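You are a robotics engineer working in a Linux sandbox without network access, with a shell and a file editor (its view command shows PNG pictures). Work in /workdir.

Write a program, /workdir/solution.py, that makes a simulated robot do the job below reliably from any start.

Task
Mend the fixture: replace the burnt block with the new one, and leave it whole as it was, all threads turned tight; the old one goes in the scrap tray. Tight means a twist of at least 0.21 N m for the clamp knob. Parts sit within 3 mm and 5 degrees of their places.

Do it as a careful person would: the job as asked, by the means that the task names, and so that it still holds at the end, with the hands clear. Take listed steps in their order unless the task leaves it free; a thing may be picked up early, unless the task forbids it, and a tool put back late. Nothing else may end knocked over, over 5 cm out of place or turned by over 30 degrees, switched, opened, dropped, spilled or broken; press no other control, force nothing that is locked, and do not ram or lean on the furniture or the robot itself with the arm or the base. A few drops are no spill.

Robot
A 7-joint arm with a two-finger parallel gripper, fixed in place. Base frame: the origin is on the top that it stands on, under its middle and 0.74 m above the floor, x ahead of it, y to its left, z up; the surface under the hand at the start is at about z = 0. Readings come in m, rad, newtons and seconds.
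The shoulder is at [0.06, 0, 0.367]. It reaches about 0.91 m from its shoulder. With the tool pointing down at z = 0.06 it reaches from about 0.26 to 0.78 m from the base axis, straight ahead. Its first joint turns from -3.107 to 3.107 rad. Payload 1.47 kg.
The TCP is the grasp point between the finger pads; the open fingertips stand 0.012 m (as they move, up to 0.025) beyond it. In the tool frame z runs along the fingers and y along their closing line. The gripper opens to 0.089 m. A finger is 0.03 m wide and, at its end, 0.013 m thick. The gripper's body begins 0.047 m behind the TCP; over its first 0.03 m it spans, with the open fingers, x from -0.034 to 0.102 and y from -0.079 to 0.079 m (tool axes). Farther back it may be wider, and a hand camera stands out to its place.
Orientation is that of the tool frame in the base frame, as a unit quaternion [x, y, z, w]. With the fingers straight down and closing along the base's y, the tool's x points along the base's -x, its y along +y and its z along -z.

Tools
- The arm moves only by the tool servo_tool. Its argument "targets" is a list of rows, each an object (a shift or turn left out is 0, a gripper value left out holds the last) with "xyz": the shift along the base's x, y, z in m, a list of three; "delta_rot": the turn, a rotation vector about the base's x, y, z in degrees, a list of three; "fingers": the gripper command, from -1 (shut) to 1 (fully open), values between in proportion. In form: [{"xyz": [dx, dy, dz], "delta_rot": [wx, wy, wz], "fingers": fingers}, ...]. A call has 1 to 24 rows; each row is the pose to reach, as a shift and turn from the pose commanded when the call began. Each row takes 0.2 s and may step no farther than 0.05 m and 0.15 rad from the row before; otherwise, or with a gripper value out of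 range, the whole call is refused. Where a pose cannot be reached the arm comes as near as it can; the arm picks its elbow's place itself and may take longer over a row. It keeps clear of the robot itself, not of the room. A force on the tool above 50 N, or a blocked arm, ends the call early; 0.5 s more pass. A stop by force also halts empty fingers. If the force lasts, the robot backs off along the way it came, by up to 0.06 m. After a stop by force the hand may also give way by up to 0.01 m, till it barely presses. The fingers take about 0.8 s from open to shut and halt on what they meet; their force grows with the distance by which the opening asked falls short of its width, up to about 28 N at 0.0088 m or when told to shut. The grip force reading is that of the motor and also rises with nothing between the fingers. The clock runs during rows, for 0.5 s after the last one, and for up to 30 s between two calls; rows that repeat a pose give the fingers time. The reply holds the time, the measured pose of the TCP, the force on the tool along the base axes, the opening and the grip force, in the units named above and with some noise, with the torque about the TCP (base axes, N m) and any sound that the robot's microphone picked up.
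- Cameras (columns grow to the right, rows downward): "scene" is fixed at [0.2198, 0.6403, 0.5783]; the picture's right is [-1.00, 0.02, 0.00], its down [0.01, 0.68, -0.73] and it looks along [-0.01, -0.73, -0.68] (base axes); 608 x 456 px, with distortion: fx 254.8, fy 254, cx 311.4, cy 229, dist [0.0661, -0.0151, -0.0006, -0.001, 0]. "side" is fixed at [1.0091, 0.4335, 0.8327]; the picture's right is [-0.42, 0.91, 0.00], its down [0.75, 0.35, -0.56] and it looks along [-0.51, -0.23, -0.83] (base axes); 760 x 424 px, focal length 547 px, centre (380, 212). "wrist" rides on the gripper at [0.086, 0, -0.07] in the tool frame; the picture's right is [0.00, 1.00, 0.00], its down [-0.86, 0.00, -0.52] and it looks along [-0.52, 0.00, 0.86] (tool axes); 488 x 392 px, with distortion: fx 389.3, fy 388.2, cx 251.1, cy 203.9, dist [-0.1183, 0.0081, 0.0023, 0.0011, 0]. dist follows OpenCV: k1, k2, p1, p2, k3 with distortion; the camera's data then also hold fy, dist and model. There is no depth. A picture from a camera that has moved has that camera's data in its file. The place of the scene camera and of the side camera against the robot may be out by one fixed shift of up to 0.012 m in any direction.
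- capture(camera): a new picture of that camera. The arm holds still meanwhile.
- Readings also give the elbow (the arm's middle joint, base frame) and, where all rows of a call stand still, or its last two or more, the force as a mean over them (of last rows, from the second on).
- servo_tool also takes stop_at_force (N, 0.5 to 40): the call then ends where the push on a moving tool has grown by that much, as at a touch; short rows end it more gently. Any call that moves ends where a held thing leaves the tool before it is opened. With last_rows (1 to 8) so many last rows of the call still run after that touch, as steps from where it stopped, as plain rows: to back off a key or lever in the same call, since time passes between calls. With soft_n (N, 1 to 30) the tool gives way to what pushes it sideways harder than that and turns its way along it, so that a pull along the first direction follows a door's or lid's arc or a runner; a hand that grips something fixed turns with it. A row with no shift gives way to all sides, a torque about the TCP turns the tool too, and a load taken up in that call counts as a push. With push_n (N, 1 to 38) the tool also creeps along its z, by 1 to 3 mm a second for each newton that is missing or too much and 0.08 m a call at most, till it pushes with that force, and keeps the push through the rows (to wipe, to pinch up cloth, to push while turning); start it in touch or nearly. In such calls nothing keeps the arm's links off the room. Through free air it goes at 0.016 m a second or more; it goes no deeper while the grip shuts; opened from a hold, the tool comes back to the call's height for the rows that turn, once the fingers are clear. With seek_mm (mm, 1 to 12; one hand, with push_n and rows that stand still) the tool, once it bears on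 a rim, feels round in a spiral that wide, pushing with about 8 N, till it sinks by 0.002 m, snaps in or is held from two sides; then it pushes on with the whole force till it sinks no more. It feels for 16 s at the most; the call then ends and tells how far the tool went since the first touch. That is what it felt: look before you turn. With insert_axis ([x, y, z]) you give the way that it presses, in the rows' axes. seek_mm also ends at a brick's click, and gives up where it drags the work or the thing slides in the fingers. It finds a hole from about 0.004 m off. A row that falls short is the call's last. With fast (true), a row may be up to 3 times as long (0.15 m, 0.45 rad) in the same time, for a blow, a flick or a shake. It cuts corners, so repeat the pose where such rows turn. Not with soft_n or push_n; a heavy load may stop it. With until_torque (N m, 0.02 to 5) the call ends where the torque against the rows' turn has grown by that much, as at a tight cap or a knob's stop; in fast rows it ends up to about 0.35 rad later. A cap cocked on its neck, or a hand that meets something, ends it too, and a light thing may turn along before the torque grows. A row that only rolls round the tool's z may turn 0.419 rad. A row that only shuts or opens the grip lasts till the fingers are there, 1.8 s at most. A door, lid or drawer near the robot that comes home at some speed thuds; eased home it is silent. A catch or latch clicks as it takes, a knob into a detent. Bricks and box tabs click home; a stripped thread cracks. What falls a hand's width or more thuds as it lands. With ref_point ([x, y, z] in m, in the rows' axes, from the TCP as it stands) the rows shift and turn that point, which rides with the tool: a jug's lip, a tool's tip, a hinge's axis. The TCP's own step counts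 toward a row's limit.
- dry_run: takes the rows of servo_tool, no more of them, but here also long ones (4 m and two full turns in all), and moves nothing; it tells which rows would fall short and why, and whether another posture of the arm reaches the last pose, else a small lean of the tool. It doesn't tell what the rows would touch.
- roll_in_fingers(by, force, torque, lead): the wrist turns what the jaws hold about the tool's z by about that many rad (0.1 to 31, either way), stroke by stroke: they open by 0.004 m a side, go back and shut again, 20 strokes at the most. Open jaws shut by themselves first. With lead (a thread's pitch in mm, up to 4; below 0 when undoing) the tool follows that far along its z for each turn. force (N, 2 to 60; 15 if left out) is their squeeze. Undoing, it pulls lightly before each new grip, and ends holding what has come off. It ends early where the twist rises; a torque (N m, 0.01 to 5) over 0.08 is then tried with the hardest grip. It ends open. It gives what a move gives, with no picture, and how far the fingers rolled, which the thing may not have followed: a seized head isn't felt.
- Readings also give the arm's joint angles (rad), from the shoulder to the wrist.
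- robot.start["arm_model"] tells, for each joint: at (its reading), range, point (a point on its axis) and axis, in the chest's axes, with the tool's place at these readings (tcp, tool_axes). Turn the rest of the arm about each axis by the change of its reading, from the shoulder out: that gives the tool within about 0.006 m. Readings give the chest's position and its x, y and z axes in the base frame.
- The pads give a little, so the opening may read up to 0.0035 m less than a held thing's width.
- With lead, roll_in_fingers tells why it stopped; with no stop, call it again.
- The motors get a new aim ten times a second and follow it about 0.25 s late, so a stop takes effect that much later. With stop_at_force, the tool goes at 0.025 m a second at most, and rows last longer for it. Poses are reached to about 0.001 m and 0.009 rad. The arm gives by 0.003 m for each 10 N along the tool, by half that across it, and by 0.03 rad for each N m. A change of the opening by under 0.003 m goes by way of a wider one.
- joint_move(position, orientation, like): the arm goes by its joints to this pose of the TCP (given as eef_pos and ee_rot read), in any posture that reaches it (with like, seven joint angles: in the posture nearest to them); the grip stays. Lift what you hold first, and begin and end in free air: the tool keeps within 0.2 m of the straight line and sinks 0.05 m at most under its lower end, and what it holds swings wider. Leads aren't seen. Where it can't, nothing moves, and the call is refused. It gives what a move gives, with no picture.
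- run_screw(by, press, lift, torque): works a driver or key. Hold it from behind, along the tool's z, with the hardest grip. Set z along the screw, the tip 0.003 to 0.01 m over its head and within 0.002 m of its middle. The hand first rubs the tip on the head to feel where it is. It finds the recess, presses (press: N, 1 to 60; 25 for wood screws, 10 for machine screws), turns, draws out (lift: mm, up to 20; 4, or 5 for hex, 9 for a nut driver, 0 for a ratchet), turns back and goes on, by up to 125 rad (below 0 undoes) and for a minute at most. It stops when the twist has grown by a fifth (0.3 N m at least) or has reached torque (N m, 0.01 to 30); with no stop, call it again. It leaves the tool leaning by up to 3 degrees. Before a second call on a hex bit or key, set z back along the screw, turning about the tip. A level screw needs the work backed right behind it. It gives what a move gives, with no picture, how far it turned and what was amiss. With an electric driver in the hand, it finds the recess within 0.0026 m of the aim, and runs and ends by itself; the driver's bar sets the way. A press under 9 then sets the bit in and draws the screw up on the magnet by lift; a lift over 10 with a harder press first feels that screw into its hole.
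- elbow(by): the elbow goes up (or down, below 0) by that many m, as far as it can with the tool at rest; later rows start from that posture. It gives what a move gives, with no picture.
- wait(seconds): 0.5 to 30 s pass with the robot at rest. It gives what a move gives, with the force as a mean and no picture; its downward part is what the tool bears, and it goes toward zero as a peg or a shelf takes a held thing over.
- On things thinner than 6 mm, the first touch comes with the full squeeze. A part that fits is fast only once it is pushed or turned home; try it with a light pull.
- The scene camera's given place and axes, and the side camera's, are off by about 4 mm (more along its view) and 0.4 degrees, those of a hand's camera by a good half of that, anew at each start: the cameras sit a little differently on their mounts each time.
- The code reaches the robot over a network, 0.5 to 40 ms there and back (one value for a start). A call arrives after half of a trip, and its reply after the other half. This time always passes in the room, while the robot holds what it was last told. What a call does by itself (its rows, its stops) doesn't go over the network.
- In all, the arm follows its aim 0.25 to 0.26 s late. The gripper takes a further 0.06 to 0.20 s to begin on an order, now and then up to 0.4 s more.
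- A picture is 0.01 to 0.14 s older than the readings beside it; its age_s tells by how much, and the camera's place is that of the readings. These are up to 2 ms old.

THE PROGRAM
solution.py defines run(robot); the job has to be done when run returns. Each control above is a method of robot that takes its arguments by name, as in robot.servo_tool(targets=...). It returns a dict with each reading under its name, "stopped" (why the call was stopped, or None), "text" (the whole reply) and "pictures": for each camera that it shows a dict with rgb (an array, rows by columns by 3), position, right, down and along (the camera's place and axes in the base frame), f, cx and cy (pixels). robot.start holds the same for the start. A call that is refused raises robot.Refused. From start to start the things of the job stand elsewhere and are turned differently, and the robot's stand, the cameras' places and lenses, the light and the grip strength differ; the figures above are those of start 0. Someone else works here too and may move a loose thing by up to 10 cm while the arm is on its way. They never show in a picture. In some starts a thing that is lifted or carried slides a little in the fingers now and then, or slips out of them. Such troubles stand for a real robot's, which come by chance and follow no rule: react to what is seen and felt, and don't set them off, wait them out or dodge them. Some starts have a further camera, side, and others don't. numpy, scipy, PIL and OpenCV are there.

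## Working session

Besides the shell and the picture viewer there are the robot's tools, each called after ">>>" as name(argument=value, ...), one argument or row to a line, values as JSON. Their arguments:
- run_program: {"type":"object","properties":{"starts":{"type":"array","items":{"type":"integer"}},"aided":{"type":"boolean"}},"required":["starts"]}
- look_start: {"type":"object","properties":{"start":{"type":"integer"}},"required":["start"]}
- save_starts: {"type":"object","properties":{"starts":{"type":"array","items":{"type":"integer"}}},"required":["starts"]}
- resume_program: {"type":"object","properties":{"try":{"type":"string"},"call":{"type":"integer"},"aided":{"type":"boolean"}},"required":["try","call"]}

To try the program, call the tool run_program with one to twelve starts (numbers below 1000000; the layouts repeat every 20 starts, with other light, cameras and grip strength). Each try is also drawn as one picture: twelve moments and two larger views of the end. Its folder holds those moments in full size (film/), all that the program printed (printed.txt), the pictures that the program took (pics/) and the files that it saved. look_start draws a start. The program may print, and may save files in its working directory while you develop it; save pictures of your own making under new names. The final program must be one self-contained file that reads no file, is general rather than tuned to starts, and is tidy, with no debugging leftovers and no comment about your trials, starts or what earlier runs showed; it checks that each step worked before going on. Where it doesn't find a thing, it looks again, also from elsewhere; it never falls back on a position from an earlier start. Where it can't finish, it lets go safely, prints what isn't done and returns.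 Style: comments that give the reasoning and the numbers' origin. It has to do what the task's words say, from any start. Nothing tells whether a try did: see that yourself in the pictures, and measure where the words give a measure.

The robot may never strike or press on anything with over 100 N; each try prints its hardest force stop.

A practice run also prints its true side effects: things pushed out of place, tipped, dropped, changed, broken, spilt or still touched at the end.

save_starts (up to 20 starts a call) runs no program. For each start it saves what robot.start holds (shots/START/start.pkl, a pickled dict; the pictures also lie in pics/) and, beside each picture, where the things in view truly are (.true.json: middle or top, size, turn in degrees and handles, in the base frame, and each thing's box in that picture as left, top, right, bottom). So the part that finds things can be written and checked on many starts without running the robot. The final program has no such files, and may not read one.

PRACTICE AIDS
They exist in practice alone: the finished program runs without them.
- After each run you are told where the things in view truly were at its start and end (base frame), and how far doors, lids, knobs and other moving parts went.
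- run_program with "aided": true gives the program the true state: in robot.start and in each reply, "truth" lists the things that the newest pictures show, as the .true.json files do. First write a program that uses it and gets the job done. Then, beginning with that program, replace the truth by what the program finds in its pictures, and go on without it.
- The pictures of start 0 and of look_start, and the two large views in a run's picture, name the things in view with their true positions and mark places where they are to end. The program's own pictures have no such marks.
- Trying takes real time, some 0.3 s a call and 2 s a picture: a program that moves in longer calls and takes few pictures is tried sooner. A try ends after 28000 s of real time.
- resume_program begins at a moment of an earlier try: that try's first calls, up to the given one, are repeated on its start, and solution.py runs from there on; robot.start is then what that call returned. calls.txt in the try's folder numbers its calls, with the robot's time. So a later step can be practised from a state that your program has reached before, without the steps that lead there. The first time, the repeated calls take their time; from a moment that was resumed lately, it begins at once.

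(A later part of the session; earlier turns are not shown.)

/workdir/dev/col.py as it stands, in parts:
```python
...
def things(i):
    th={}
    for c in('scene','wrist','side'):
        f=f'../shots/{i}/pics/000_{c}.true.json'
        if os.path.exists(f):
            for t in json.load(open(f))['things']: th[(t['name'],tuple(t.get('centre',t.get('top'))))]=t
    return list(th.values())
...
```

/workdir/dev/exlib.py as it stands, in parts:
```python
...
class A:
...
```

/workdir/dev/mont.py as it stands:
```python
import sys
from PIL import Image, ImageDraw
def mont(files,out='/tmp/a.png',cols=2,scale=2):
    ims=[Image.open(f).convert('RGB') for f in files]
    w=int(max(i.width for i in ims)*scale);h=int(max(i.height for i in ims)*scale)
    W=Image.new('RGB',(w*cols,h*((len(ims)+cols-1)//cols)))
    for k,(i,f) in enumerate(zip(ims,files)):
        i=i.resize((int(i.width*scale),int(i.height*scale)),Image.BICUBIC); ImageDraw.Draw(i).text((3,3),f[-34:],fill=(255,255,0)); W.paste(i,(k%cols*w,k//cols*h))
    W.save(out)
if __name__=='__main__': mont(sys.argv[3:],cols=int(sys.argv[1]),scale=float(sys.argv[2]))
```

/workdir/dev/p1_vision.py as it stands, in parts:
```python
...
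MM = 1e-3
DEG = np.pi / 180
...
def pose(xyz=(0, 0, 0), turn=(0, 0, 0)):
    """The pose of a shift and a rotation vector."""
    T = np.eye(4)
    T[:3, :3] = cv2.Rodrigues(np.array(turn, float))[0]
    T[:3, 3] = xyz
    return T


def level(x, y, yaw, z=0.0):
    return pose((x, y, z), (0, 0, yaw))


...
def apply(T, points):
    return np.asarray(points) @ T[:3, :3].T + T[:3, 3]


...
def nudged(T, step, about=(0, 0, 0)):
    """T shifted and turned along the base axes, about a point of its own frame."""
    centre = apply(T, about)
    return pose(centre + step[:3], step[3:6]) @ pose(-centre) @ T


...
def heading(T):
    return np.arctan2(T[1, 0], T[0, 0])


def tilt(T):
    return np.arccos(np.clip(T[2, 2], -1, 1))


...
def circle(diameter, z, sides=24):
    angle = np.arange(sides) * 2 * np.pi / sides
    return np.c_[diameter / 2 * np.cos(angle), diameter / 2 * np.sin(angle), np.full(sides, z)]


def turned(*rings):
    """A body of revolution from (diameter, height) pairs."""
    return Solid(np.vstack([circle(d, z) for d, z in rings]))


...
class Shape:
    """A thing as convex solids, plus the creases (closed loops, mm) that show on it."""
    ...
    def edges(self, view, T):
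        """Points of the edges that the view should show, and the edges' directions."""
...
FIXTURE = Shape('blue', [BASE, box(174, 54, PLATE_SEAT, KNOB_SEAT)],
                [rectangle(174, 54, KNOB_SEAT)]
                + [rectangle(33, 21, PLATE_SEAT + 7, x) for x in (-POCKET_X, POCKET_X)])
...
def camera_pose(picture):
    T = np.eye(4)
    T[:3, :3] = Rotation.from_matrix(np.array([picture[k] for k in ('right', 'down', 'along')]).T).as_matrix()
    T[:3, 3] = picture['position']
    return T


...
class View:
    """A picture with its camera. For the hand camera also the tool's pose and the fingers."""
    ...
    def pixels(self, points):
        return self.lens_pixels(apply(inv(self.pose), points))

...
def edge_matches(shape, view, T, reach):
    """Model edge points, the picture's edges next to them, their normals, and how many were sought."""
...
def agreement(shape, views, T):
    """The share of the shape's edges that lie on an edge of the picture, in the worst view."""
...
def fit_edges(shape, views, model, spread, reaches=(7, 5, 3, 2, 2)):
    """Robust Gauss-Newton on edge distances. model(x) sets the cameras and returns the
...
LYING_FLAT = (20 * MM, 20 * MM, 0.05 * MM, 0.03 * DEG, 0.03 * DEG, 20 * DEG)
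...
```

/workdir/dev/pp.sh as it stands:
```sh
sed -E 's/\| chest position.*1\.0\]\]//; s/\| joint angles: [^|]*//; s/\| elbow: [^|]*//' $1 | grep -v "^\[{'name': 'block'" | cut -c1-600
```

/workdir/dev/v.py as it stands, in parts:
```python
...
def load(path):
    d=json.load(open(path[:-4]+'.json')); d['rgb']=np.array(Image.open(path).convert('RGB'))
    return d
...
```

```bash
cd /workdir; python3 dev/mont.py 2 1.4 start0/pics/000_scene.png start0/pics/000_side.png runs/002_start0/pics/003_wrist.png runs/002_start0/pics/012_wrist.png; cat dev/arm.py; cat runs/003_start0/calls.txt | head -20; python3 -c "
import pickle
s=pickle.load(open('shots/0/start.pkl','rb'))
print(s.keys()); print(s['text']); print(s['arm_model'])
"; cat shots/0/pics/000_side.true.json
```

```text
from core0 import *
import pickle
am=pickle.load(open('../shots/0/start.pkl','rb'))['arm_model']
ims=[]
for n,yaw,p in((180,180,[0.4997,0.1012,0.1511]),(270,270,[0.4996,0.0997,0.1501])):
  for c in 'st':
    d=list(pickle.load(open(f'../runs/007_start0/{c}{n}.pkl','rb'))['pictures'].values())[0]
    T=np.linalg.inv(campose(d))@pose(p,(0,0,np.radians(yaw)))@pose(rv=(0,np.pi,0))
    u0=pix(d,app(T,np.array([0,0,-.12]))); S=3 if c=='s' else 2; h=300//S; o=(u0-h).astype(int)
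    im=np.array(Image.fromarray(d['rgb']).crop((o[0],o[1],o[0]+2*h,o[1]+2*h)).resize((600,600),Image.BICUBIC))
    for x in np.arange(-.1,.121,.02):
        for z in np.arange(-.26,.03,.02):
            u=(pix(d,app(T,np.array([x,0,z])))-o)*S; cv2.circle(im,(int(u[0]),int(u[1])),2,(255,0,0) if abs(x)>1e-3 and abs(z)>1e-3 else (255,255,0),-1)
    ims.append(im)
Image.fromarray(np.hstack([ims[0],ims[3]])).save('/tmp/a.png')
1 1.4 s servo_tool
2 2.7 s servo_tool
3 2.7 s capture
4 3.6 s servo_tool
5 3.7 s capture
6 6.6 s servo_tool
7 6.6 s capture
8 7.5 s servo_tool
9 7.6 s capture
10 10.8 s servo_tool
11 10.8 s capture
12 11.5 s servo_tool
13 11.6 s capture
14 13.0 s servo_tool
15 16.3 s servo_tool
16 17.4 s servo_tool
17 18.4 s servo_tool
18 19.1 s servo_tool
19 19.1 s capture
20 19.1 s capture
dict_keys(['stopped', 'text', 'clock', 'eef_pos', 'ee_rot', 'force', 'wrist_torque', 'width', 'grasp_force', 'joint angles', 'elbow', 'chest position', 'chest axes', 'pictures', 'arm_model'])
clock: 0.0
eef_pos: [0.4581, 0.2746, 0.2994]
ee_rot: [0.0, 1.0, 0.0, 0.0]
force: [0.1, 0.5, 0.3]
wrist_torque: [0.01, 0.03, -0.01]
width: 0.0889
grasp_force: 0.0
joint angles: [0.316, 0.077, 0.295, 2.037, -0.026, 1.031, -2.519]
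elbow: [0.1229, 0.0383, 0.6548]
chest position: [-0.0, -0.0001, 0.3671]
chest axes: [[1.0, 0.0, 0.0], [0.0, 1.0, 0.0], [0.0, 0.0, 1.0]]
{'at': [0.31625, 0.07645, 0.29461, 2.03628, -0.02583, 1.03219, -2.51816], 'range': [[-3.05433, 3.05433], [-2.02458, 2.05949], [-3.05433, 3.05433], [-0.05236, 3.15905], [-3.05433, 3.05433], [-1.65806, 3.10669], [-3.05433, 3.05433]], 'point': [[0.06, 0.0, 0.0], [0.06, 0.0, 0.0], [0.0813, 0.007, 0.2922], [0.1241, 0.037, 0.2883], [0.3963, 0.2303, 0.1792], [0.3963, 0.2303, 0.1792], [0.458, 0.2746, 0.0822]], 'axis': [[0.0, 0.0, 1.0], [-0.3111, 0.9504, 0.0], [0.0725, 0.0237, 0.9971], [-0.5729, 0.8193, 0.0222], [0.697, 0.5012, -0.5129], [-0.5839, 0.8118, -0.0001], [0.0001, 0.0, -1.0]], 'slides': [False, False, False, False, False, False, False], 'tcp': [0.458, 0.2746, -0.0676], 'tool_axes': [[-1.0, -0.0001, -0.0001], [-0.0001, 1.0, 0.0], [0.0001, 0.0, -1.0]]}
{"time_s": 0.0, "things": [{"name": "block", "centre": [0.572, 0.15, 0.026], "size": [0.044, 0.03, 0.02], "yaw": -180.0, "tilt": 0, "foot_top_z": [0.016, 0.036], "box": [326, 212, 344, 230]}, {"name": "block", "centre": [0.756, 0.249, 0.01], "size": [0.044, 0.03, 0.02], "yaw": -113.0, "tilt": 0, "foot_top_z": [0.0, 0.02], "box": [321, 326, 354, 361]}, {"name": "guide plate", "centre": [0.52, 0.15, 0.036], "size": [0.174, 0.054, 0.012], "yaw": -180.0, "tilt": 0, "foot_top_z": [0.03, 0.042], "box": [311, 157, 383, 244]}, {"name": "clamp knob", "centre": [0.52, 0.15, 0.057], "size": [0.032, 0.032, 0.03], "yaw": -180.0, "tilt": 0, "foot_top_z": [0.042, 0.072], "box": [338, 179, 357, 201]}, {"name": "burnt block", "centre": [0.468, 0.15, 0.026], "size": [0.044, 0.03, 0.02], "yaw": -180.0, "tilt": 0, "foot_top_z": [0.016, 0.036], "box": [353, 170, 370, 185]}, {"name": "scrap", "top": [0.251, 0.218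, 0.004], "size": [0.124, 0.104], "yaw": -174.0}, {"name": "scrap tray", "centre": [0.251, 0.218, 0.014], "size": [0.13, 0.11, 0.028], "yaw": -174.0, "tilt": 0, "foot_top_z": [0.0, 0.028], "box": [404, 86, 471, 150]}, {"name": "exchange stand", "centre": [0.738, 0.086, 0.005], "size": [0.084, 0.08, 0.009], "yaw": -160.0, "tilt": 0, "foot_top_z": [0.0, 0.009], "box": [225, 270, 283, 321]}]}
```

View /tmp/a.png

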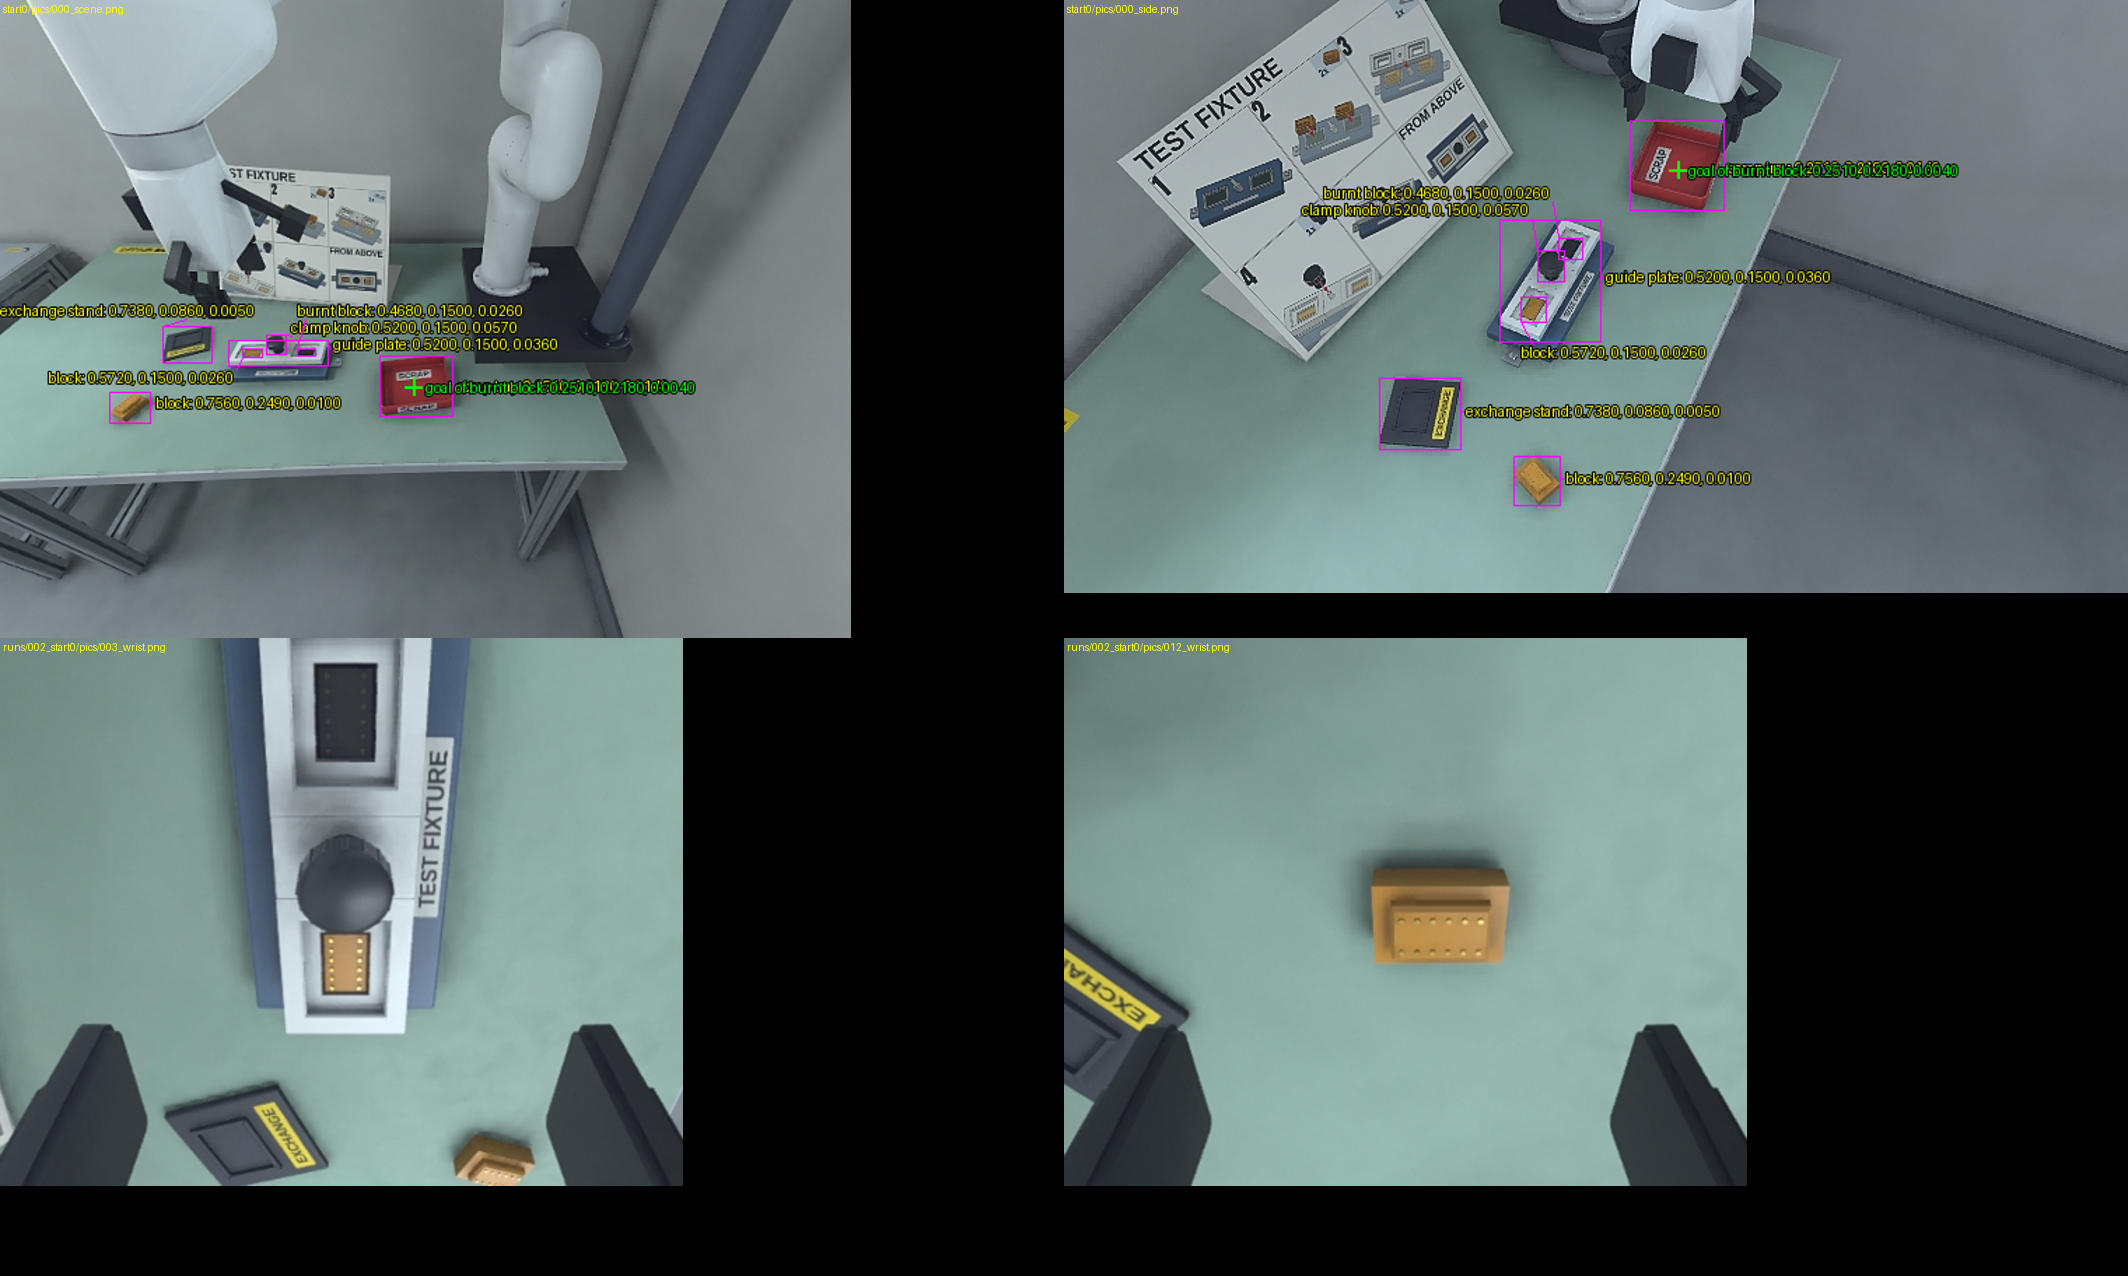

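```bash
cd /workdir; ls runs/005_start0; python3 - <<'E'
import pickle,glob,numpy as np
from PIL import Image
fs=[]
for f in sorted(glob.glob('runs/005_start0/*.pkl')):
    r=pickle.load(open(f,'rb'))
    if 'pictures' not in r: continue
    d=list(r['pictures'].values())[0]; n=f.split('/')[-1][:-4]
    Image.fromarray(d['rgb']).save(f'/tmp/{n}.png')
    print(n,list(r['pictures']),np.round(d['position'],4),[(t['name'],t['centre'],t['yaw'],t['tilt']) for t in r.get('truth',[]) if t['name'] in {'a':('burnt block',),'b':('guide plate',),'c':('clamp knob',)}[n[0]]])
E
python3 dev/mont.py 4 1 /tmp/a0.png /tmp/a2.png /tmp/a4.png /tmp/b0.png /tmp/b2.png /tmp/c0.png /tmp/c1.png /tmp/c2.png /tmp/c4.png runs/003_start0/pics/048_wrist.png runs/003_start0/pics/068_wrist.png runs/003_start0/pics/070_wrist.png
```

```text
a0.pkl
a1.pkl
a2.pkl
a3.pkl
a4.pkl
a5.pkl
b0.pkl
b1.pkl
b2.pkl
b3.pkl
c0.pkl
c1.pkl
c2.pkl
c3.pkl
c4.pkl
c5.pkl
c6.pkl
calls.txt
d0.pkl
d1.pkl
d2.pkl
film
film.png
pics
printed.txt
solution.py
a0 ['wrist'] [0.3827 0.1499 0.1181] [('burnt block', [0.468, 0.15, 0.026], -180.0, 0)]
a1 ['wrist'] [0.3821 0.1507 0.1612] [('burnt block', [0.467, 0.151, 0.069], -180.0, 0)]
a2 ['wrist'] [0.3822 0.1499 0.1438] [('burnt block', [0.468, 0.15, 0.052], -180.0, 0)]
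a3 ['wrist'] [0.3839 0.1504 0.1215] [('burnt block', [0.469, 0.151, 0.03], -180.0, 0)]
a4 ['wrist'] [0.3838 0.1486 0.1187] [('burnt block', [0.468, 0.15, 0.026], -180.0, 0)]
a5 ['wrist'] [0.3799 0.1506 0.1871] [('burnt block', [0.468, 0.15, 0.026], -180.0, 0)]
b0 ['wrist'] [0.4353 0.0496 0.1584] [('guide plate', [0.521, 0.049, 0.07], 180.0, 0)]
b1 ['wrist'] [0.4333 0.1496 0.1544] [('guide plate', [0.52, 0.15, 0.067], -180.0, 1)]
b2 ['wrist'] [0.436  0.1483 0.1468] [('guide plate', [0.522, 0.149, 0.06], -180.0, 1)]
b3 ['wrist'] [0.4338 0.1503 0.1886] [('guide plate', [0.524, 0.149, 0.058], -179.0, 17)]
c0 ['wrist'] [0.5643 0.3339 0.1897] [('clamp knob', [0.52, 0.261, 0.015], 88.0, 0)]
c1 ['wrist'] [0.5628 0.3368 0.1303] [('clamp knob', [0.52, 0.261, 0.015], 88.0, 0)]
c2 ['wrist'] [0.5635 0.335  0.102 ] [('clamp knob', [0.52, 0.261, 0.015], 88.0, 0)]
c3 ['wrist'] [0.5614 0.3351 0.1791] [('clamp knob', [0.519, 0.261, 0.092], 88.0, 1)]
c4 ['wrist'] [0.5613 0.2229 0.1602] [('clamp knob', [0.519, 0.149, 0.08], 93.0, 2)]
c5 ['wrist'] [0.5615 0.223  0.1598] [('clamp knob', [0.519, 0.149, 0.08], 93.0, 2)]
c6 ['wrist'] [0.5615 0.224  0.1441] [('clamp knob', [0.52, 0.15, 0.064], 93.0, 0)]Traceback (most recent call last):
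  File "<stdin>", line 9, in <module>
KeyError: 'd'
```

View /tmp/a.png

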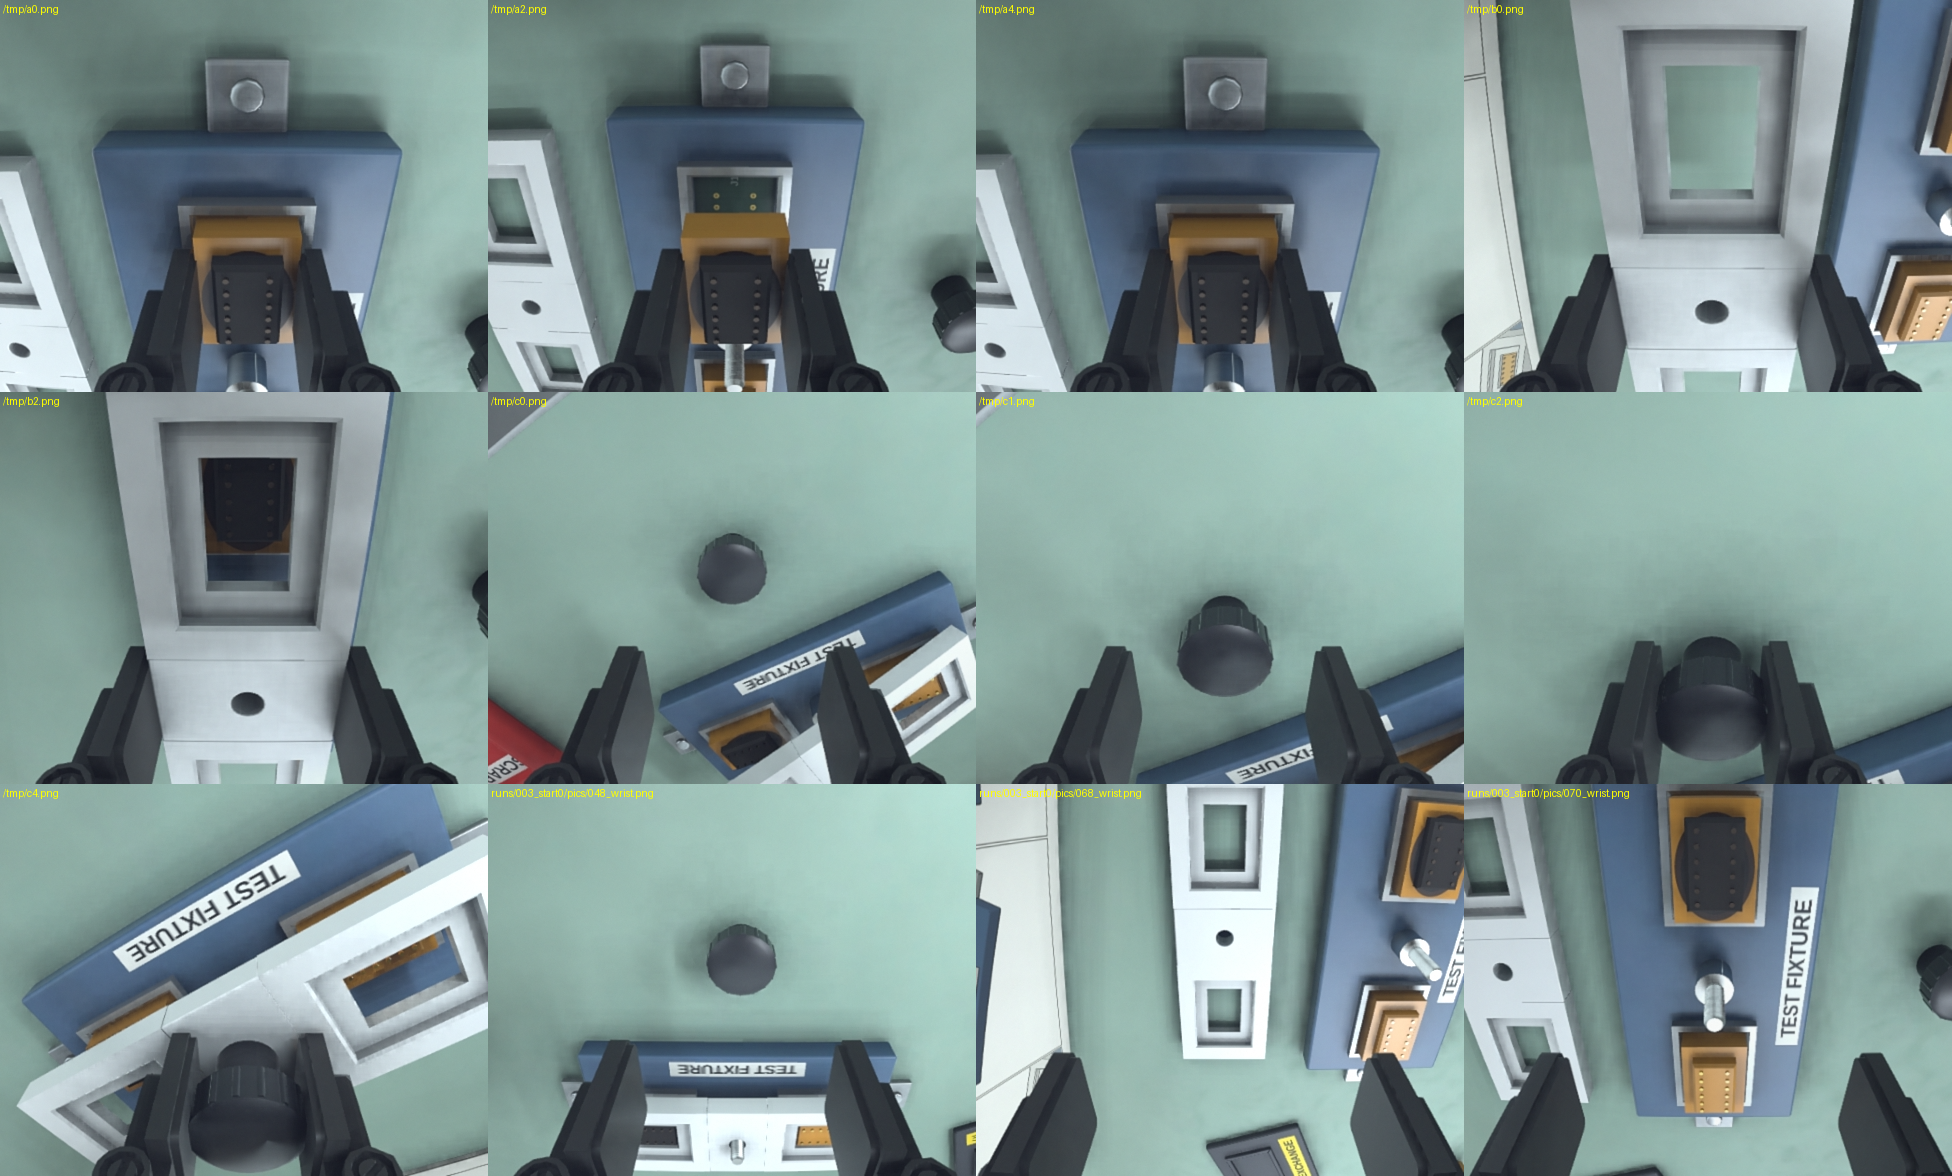

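```bash
cd /workdir/dev; cat > tl.py <<'E'
from p1_vision import *
import pickle,time,v as _v
from PIL import Image
def tool_of(r):
    T=np.eye(4); T[:3,:3]=Rotation.from_quat(r['ee_rot']).as_matrix(); T[:3,3]=r['eef_pos']; return T
s0=pickle.load(open('../shots/0/start.pkl','rb'))
mount=inv(tool_of(s0))@camera_pose(s0['pictures']['wrist'])
def W(run,n,w=.089,c=np.eye(4)): return View(_v.load(f'../runs/{run:03d}_start0/pics/{n:03d}_wrist.png'),mount,c,w)
def P(n,w,c): return View(pickle.load(open(f'../runs/005_start0/{n}.pkl','rb'))['pictures']['wrist'],mount,c,w)
def draw(view,items,scale=1.0,crop=None):
    im=cv2.resize(view.rgb,None,fx=scale,fy=scale,interpolation=cv2.INTER_CUBIC)
    for shape,T in items:
        p,_=shape.edges(view,T)
        for u in view.pixels(apply(T,p)): cv2.circle(im,tuple(int(a) for a in np.round((u+.5)*scale-.5)),int(scale>1.2),(255,0,0),-1)
    if crop:
        c=((view.pixels(apply(T,shape.middle))+.5)*scale).astype(int); im=np.array(Image.fromarray(im).crop((c[0]-crop,c[1]-crop,c[0]+crop,c[1]+crop)))
    return im
def sheet(ims,cols,out='/tmp/a.png'):
    h=max(i.shape[0] for i in ims);w=max(i.shape[1] for i in ims); A=np.zeros((h*((len(ims)+cols-1)//cols),w*cols,3),np.uint8)
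    for k,i in enumerate(ims): A[k//cols*h:k//cols*h+i.shape[0],k%cols*w:k%cols*w+i.shape[1]]=i
    Image.fromarray(A).save(out)
def fmt(T): return f'{np.round(T[:3,3]*1000,1)} yaw {heading(T)/DEG:.1f} tilt {tilt(T)/DEG:.1f}'
def calib(V,F):
    def model(x):
        for v in V: v.pose=v.given@pose(x[6:9],x[9:])
        return nudged(F,x)
    T=fit_edges(FIXTURE,V,model,LYING_FLAT+(3*MM,)*3+(.5*DEG,)*3,reaches=(10,7,5,3,2,2))
    return T,inv(V[0].given)@V[0].pose
E
cat > t2.py <<'E'
from tl import *
from scipy.optimize import least_squares
V=[W(2,n) for n in(3,5,8,10)]
t=time.time(); F,C=calib(V,level(.522,.149,np.pi+.02)); print(fmt(F),fmt(C),[round(agreement(FIXTURE,[v],F),2) for v in V],time.time()-t)
pickle.dump(C,open('/tmp/C.pkl','wb'))
K=[(v,F@pose((0,0,.042))) for v in V]+[(P(n,w,C),level(.5203,.261,0)) for n,w in(('c0',.053),('c1',.053),('c2',.0315))]+[(W(3,48,.053,C),level(.5203,.261,0)),(W(3,70,.089,C),level(.5203,.261,0))]
from scipy.optimize import minimize
x=np.array([17,12,29,31.5,24,24,27.5,12,29.5,0,0.])
def shp(x): return Shape('black',[turned((x[0],0),(x[0],x[1])),turned((x[2],x[1]),(x[3],x[4]),(x[5],x[6]),(x[7],x[8]),(1,30))],is_round=True)
def Ts(x): return [T if k<4 else pose((x[9]*MM,x[10]*MM,0))@T for k,(v,T) in enumerate(K)]
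from scipy.spatial import cKDTree
for reach in (5,4,3,2,2):
    S=shp(x); M=[edge_matches(S,v,T,reach) for (v,_),T in zip(K,Ts(x))]
    x0=x.copy()
    def res(x):
        S=shp(x); out=[]
        for (v,_),T,m in zip(K,Ts(x),M):
            H=[cv2.convexHull(v.pixels(apply(T,s.corners)).astype('f')) for s in S.solids]
            out+= [max(cv2.pointPolygonTest(h,(float(u[0]),float(u[1])),True) for h in H) for u in m[1]]
        return np.r_[out,(x-x0)*.3]
    r=least_squares(res,x+1e-3,loss='soft_l1',f_scale=.4,diff_step=None,jac=lambda x:np.stack([(res(x+.05*e)-res(x-.05*e))/.1 for e in np.eye(len(x))],1),max_nfev=6); x=r.x; print(x.round(2),np.median(abs(r.fun)))
sheet([draw(v,[(shp(x),T)],3,220) for (v,_),T in zip(K,Ts(x))],5)
E
python3 t2.py
```

```text
[519.9 150.    0. ] yaw 179.6 tilt 0.0 [ 1.1 -1.1  1.6] yaw 0.2 tilt 0.2 [np.float64(0.9), np.float64(0.88), np.float64(0.85), np.float64(0.96)] 0.451859712600708
[1.888e+01 1.224e+01 2.910e+01 3.327e+01 2.574e+01 2.402e+01 2.755e+01
 1.200e+01 2.950e+01 1.200e-01 3.000e-02] 1.0457586289753262
[20.06 17.29 32.34 32.53 27.19 24.02 27.55 12.   29.5  -0.34 -0.45] 0.5037690284003269
[20.02 16.98 32.22 32.19 27.6  24.02 27.55 12.   29.5  -0.3  -0.46] 0.532294277608838
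[20.12 16.89 32.15 32.16 27.59 24.02 27.55 12.   29.5  -0.3  -0.52] 0.5056100940719415
[20.13 16.88 32.15 32.16 27.59 24.02 27.55 12.   29.5  -0.31 -0.53] 0.504998495881185
```

View /tmp/a.png

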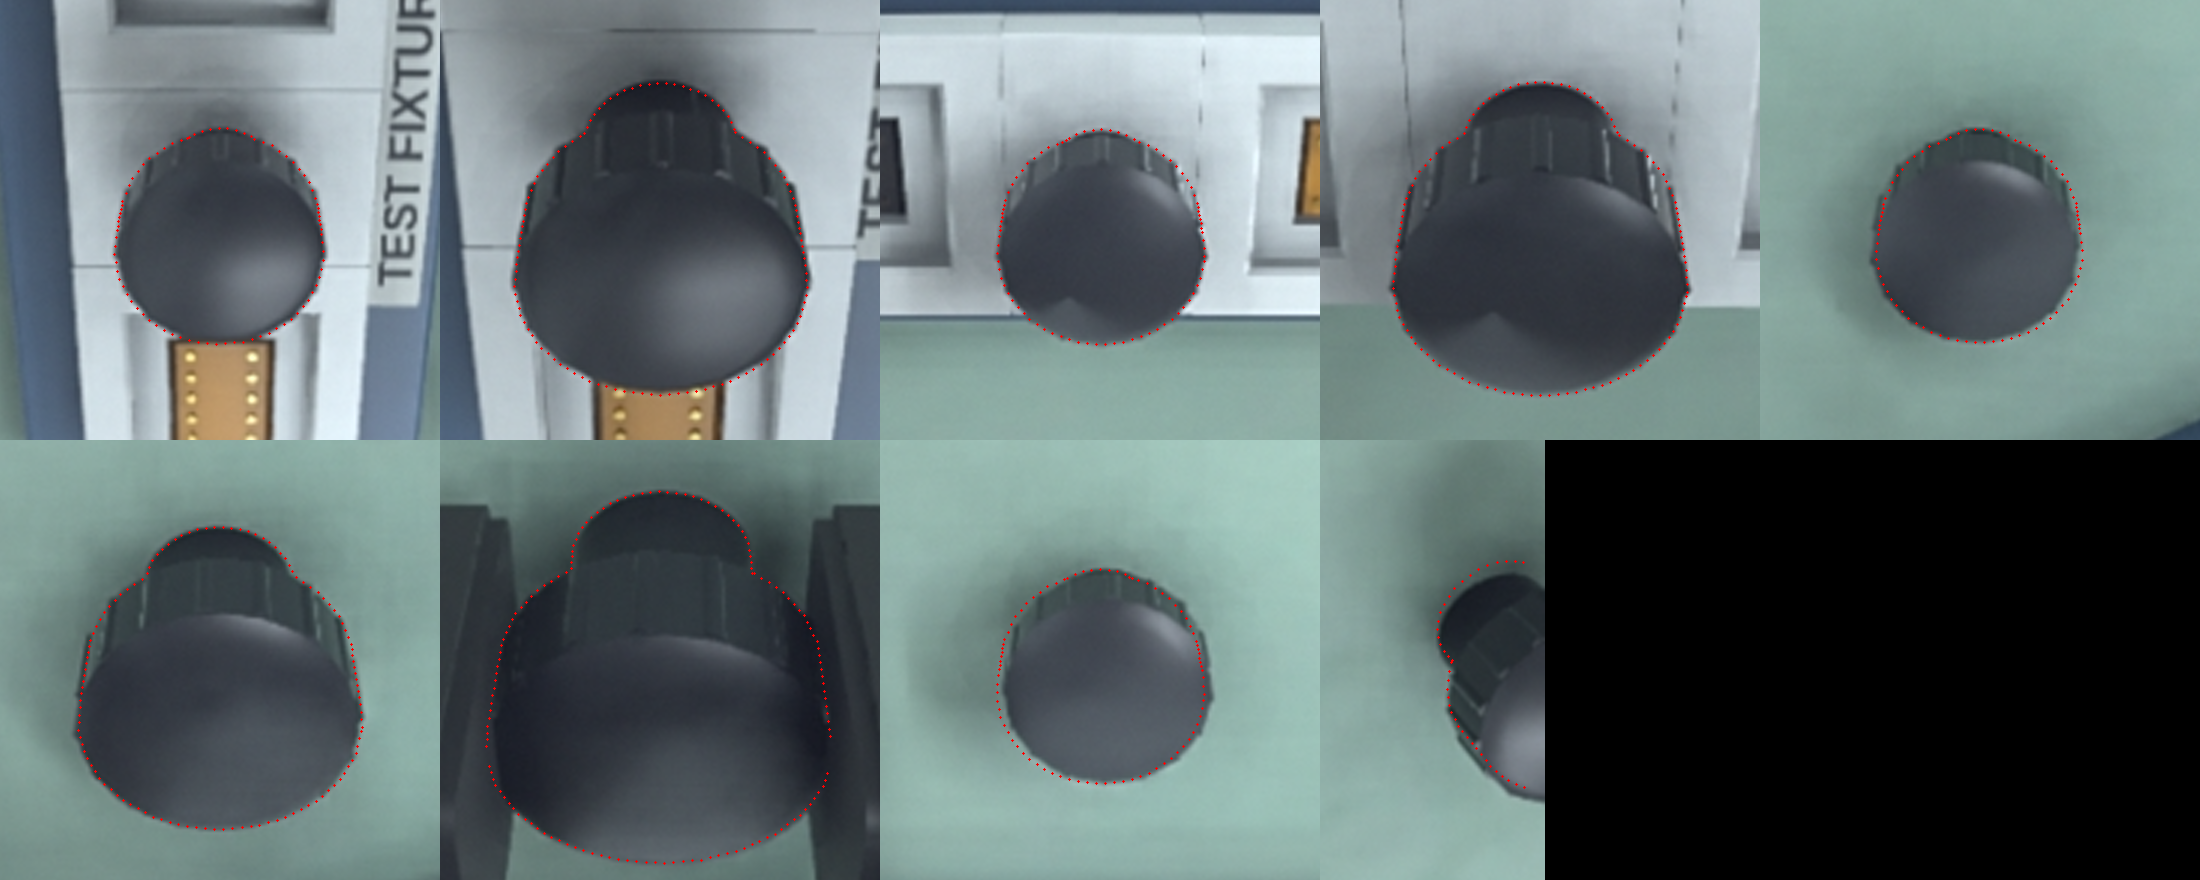

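```bash
cd /workdir/dev; python3 - <<'E'
from col import *
for i in range(20):
    th=things(i); s=pickle.load(open(f'../shots/{i}/start.pkl','rb'))
    g=lambda n:[t for t in th if t['name']==n]
    print(i,[(t['centre'],t['yaw'],t['tilt']) for t in g('block') if t['centre'][2]<.024],[(t['centre'][:2],t['yaw']) for t in g('exchange stand')],[(t['centre'][:2],t['yaw']) for t in g('guide plate')],[t['centre'][:2] for t in g('scrap tray')],s['elbow'],s['joint angles'][2])
E
cd ..; bash dev/pp.sh runs/003_start0/printed.txt | grep -A1 -i "roll_in" | cut -c1-700 | head -20; bash dev/pp.sh runs/005_start0/printed.txt | grep -A1 -i "seek\|stop_at" | cut -c1-600 | head -24
```

```text
0 [([0.756, 0.249, 0.01], -113.0, 0)] [([0.738, 0.086], -160.0)] [([0.52, 0.15], -180.0)] [[0.251, 0.218]] [0.1229, 0.0383, 0.6548] 0.295
1 [([0.278, 0.273, 0.013], 7.0, 8)] [([0.339, 0.253], 90.0)] [([0.25, 0.48], 90.0)] [] [0.0594, 0.012, 0.6623] 0.101
2 [([0.537, 0.164, 0.01], 9.0, 0)] [] [([0.52, 0.25], -180.0)] [[0.297, 0.347]] [0.0815, 0.0409, 0.6605] 0.103
3 [([0.316, 0.388, 0.01], -76.0, 0)] [([0.146, 0.219], 81.0)] [([0.2, 0.43], 90.0)] [] [0.1035, 0.0458, 0.6579] 0.103
4 [([0.277, 0.143, 0.01], -31.0, 0)] [] [([0.25, 0.48], 90.0)] [] [0.042, 0.0413, 0.6642] 0.098
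5 [([0.215, -0.662, 0.01], -8.0, 0)] [] [([0.2, -0.47], 90.0)] [[0.1, -0.209]] [-0.0078, 0.0926, 0.6434] 0.099
6 [([0.74, -0.007, 0.01], -166.0, 0)] [] [([0.47, 0.2], -180.0)] [] [0.1497, 0.1987, 0.5705] 1.164
7 [([0.2, -0.7, 0.01], 27.0, 0)] [] [([0.25, -0.52], 90.0)] [[0.263, -0.324]] [0.0259, 0.0569, 0.6605] 0.185
8 [([0.239, -0.3, 0.014], 94.0, 18)] [([0.29, -0.313], 8.0)] [([0.48, -0.25], 0.0)] [] [0.0601, 0.0251, 0.6664] 0.065
9 [([0.336, 0.221, 0.01], 113.0, 0)] [([0.069, 0.196], 66.0)] [([0.2, 0.43], 90.0)] [] [-0.0118, -0.0597, 0.6513] 0.113
10 [([0.282, 0.056, 0.01], -119.0, 0)] [([0.2, 0.144], 22.0)] [([0.445, 0.233], 45.0)] [] [0.0292, -0.0766, 0.6541] 0.105
11 [([0.667, 0.131, 0.01], 39.0, 0)] [] [([0.42, 0.25], -180.0)] [[0.16, 0.29]] [0.0967, 0.1091, 0.6416] 0.129
12 [([0.384, 0.238, 0.01], -157.0, 0)] [([0.227, 0.135], 47.0)] [([0.445, 0.163], 45.0)] [[0.652, 0.392]] [0.1404, 0.0297, 0.653] 0.41
13 [([0.694, 0.338, 0.01], 112.0, 0)] [] [([0.47, 0.25], -180.0)] [[0.183, 0.269]] [0.0124, -0.0485, 0.657] 0.12
14 [([0.259, -0.728, 0.01], 26.0, 0)] [([0.138, -0.636], 82.0)] [([0.25, -0.52], 90.0)] [] [0.0411, -0.1195, 0.6362] -0.106
15 [([0.505, 0.058, 0.01], 44.0, 0)] [([0.187, 0.206], 48.0)] [([0.445, 0.233], 45.0)] [[0.653, 0.365]] [0.0978, 0.0175, 0.6636] 0.101
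16 [([0.297, -0.206, 0.01], -3.0, 0)] [([0.195, -0.237], -32.0)] [([0.48, -0.25], 0.0)] [] [0.0611, 0.017, 0.6633] 0.075
17 [([0.197, -0.681, 0.01], 81.0, 0)] [] [([0.25, -0.52], 90.0)] [[0.292, -0.233]] [0.0655, -0.0007, 0.6645] 0.077
18 [([0.483, 0.143, 0.01], -111.0, 0)] [] [([0.52, 0.25], -180.0)] [[0.332, 0.209]] [0.1356, 0.2435, 0.5259] -1.95
19 [([0.197, 0.269, 0.01], 161.0, 0)] [([0.213, 0.115], -2.0)] [([0.43, 0.1], 0.0)] [[0.712, 0.132]] [0.1257, 0.2423, 0.5248] -1.998
>> roll_in_fingers {'by': -31, 'lead': -1.1} [] 
    clock: 188.6 | eef_pos: [0.5194, 0.1498, 0.0761] | ee_rot: [-0.275, 0.961, -0.006, -0.004] | force: [1.1, 0.7, -0.1] | mean force: [-0.02, 0.12, -0.03] | wrist_torque: [0.01, 0.04, -0.04] | width: 0.0471 | grasp_force: 0.1 | fingers rolled: -15.533 | strokes: 6
--
>> roll_in_fingers {'by': -31, 'lead': -1.1} [] 
    clock: 205.6 | eef_pos: [0.5203, 0.1504, 0.0822] | ee_rot: [-0.276, 0.961, -0.006, -0.005] | force: [0.3, 0.3, 0.5] | wrist_torque: [-0.04, 0.02, 0.0] | width: 0.0317 | grasp_force: 27.4 | fingers rolled: -3.142 | strokes: 2 | stopped: it has come off its thread and is still held
>> servo_tool {'stop_at_force': 4} [] 
    clock: 273.4 | eef_pos: [0.4699, 0.1507, 0.0523] | ee_rot: [-0.001, 1.0, 0.0, 0.001] | force: [-0.4, -0.4, 0.7] | wrist_torque: [0.0, 0.01, -0.01] | width: 0.03 | grasp_force: 28.5 | joints allow a turn about the tool's z of: [6.283, -1.047]  | stops so far: 3, the hardest at 70 N | stopped in row 5: the force on the tool changed by as much as was asked; the commanded pose now lies on the row's line, as far along as the tool got
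--
>> servo_tool {'push_n': 8, 'seek_mm': 4} [] 
    clock: 290.3 | eef_pos: [0.469, 0.1496, 0.0484] | ee_rot: [-0.003, 1.0, 0.003, -0.004] | force: [-1.1, 0.5, 5.0] | mean force: [-0.17, -0.41, 7.53] | wrist_torque: [-0.04, -0.09, -0.06] | width: 0.03 | grasp_force: 27.7 | joints allow a turn about the tool's z of: [6.283, -1.047] | the tool went since the first touch: [-0.0008, -0.0011, -0.0034]  | stops so far: 3, the hardest at 70 N
--
>> servo_tool {'stop_at_force': 4} [] 
    clock: 302.7 | eef_pos: [0.5221, 0.1493, 0.0779] | ee_rot: [-0.001, 1.0, 0.003, 0.003] | force: [0.6, -0.1, 0.8] | wrist_torque: [-0.01, -0.02, -0.03] | width: 0.0541 | grasp_force: 28.2 | joints allow a turn about the tool's z of: [6.283, -0.873]  | stops so far: 3, the hardest at 70 N | stopped in row 6: the force on the tool changed by as much as was asked; the commanded pose now lies on the row's line, as far along as the tool got
--
>> servo_tool {'stop_at_force': 4} [] 
    clock: 321.1 | eef_pos: [0.5191, 0.1489, 0.0903] | ee_rot: [0.867, 0.498, 0.001, 0.002] | force: [0.0, 0.1, 0.7] | wrist_torque: [-0.02, 0.01, -0.01] | width: 0.0314 | grasp_force: 28.2 | joints allow a turn about the tool's z of: [4.538, -2.967]  | stops so far: 3, the hardest at 70 N | stopped in row 2: the force on the tool changed by as much as was asked; the commanded pose now lies on the row's line, as far along as the tool got
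--
>> servo_tool {'push_n': 8, 'seek_mm': 4} [] 
    clock: 339.1 | eef_pos: [0.5193, 0.1497, 0.0747] | ee_rot: [0.865, 0.501, 0.0, 0.001] | force: [1.4, 1.0, 6.3] | mean force: [0.71, -0.81, 6.92] | wrist_torque: [0.11, -0.05, -0.01] | width: 0.0314 | grasp_force: 27.9 | joints allow a turn about the tool's z of: [4.538, -2.967] | the tool went since the first touch: [-0.0003, 0.0002, -0.0001]  | stops so far: 3, the hardest at 70 N
```

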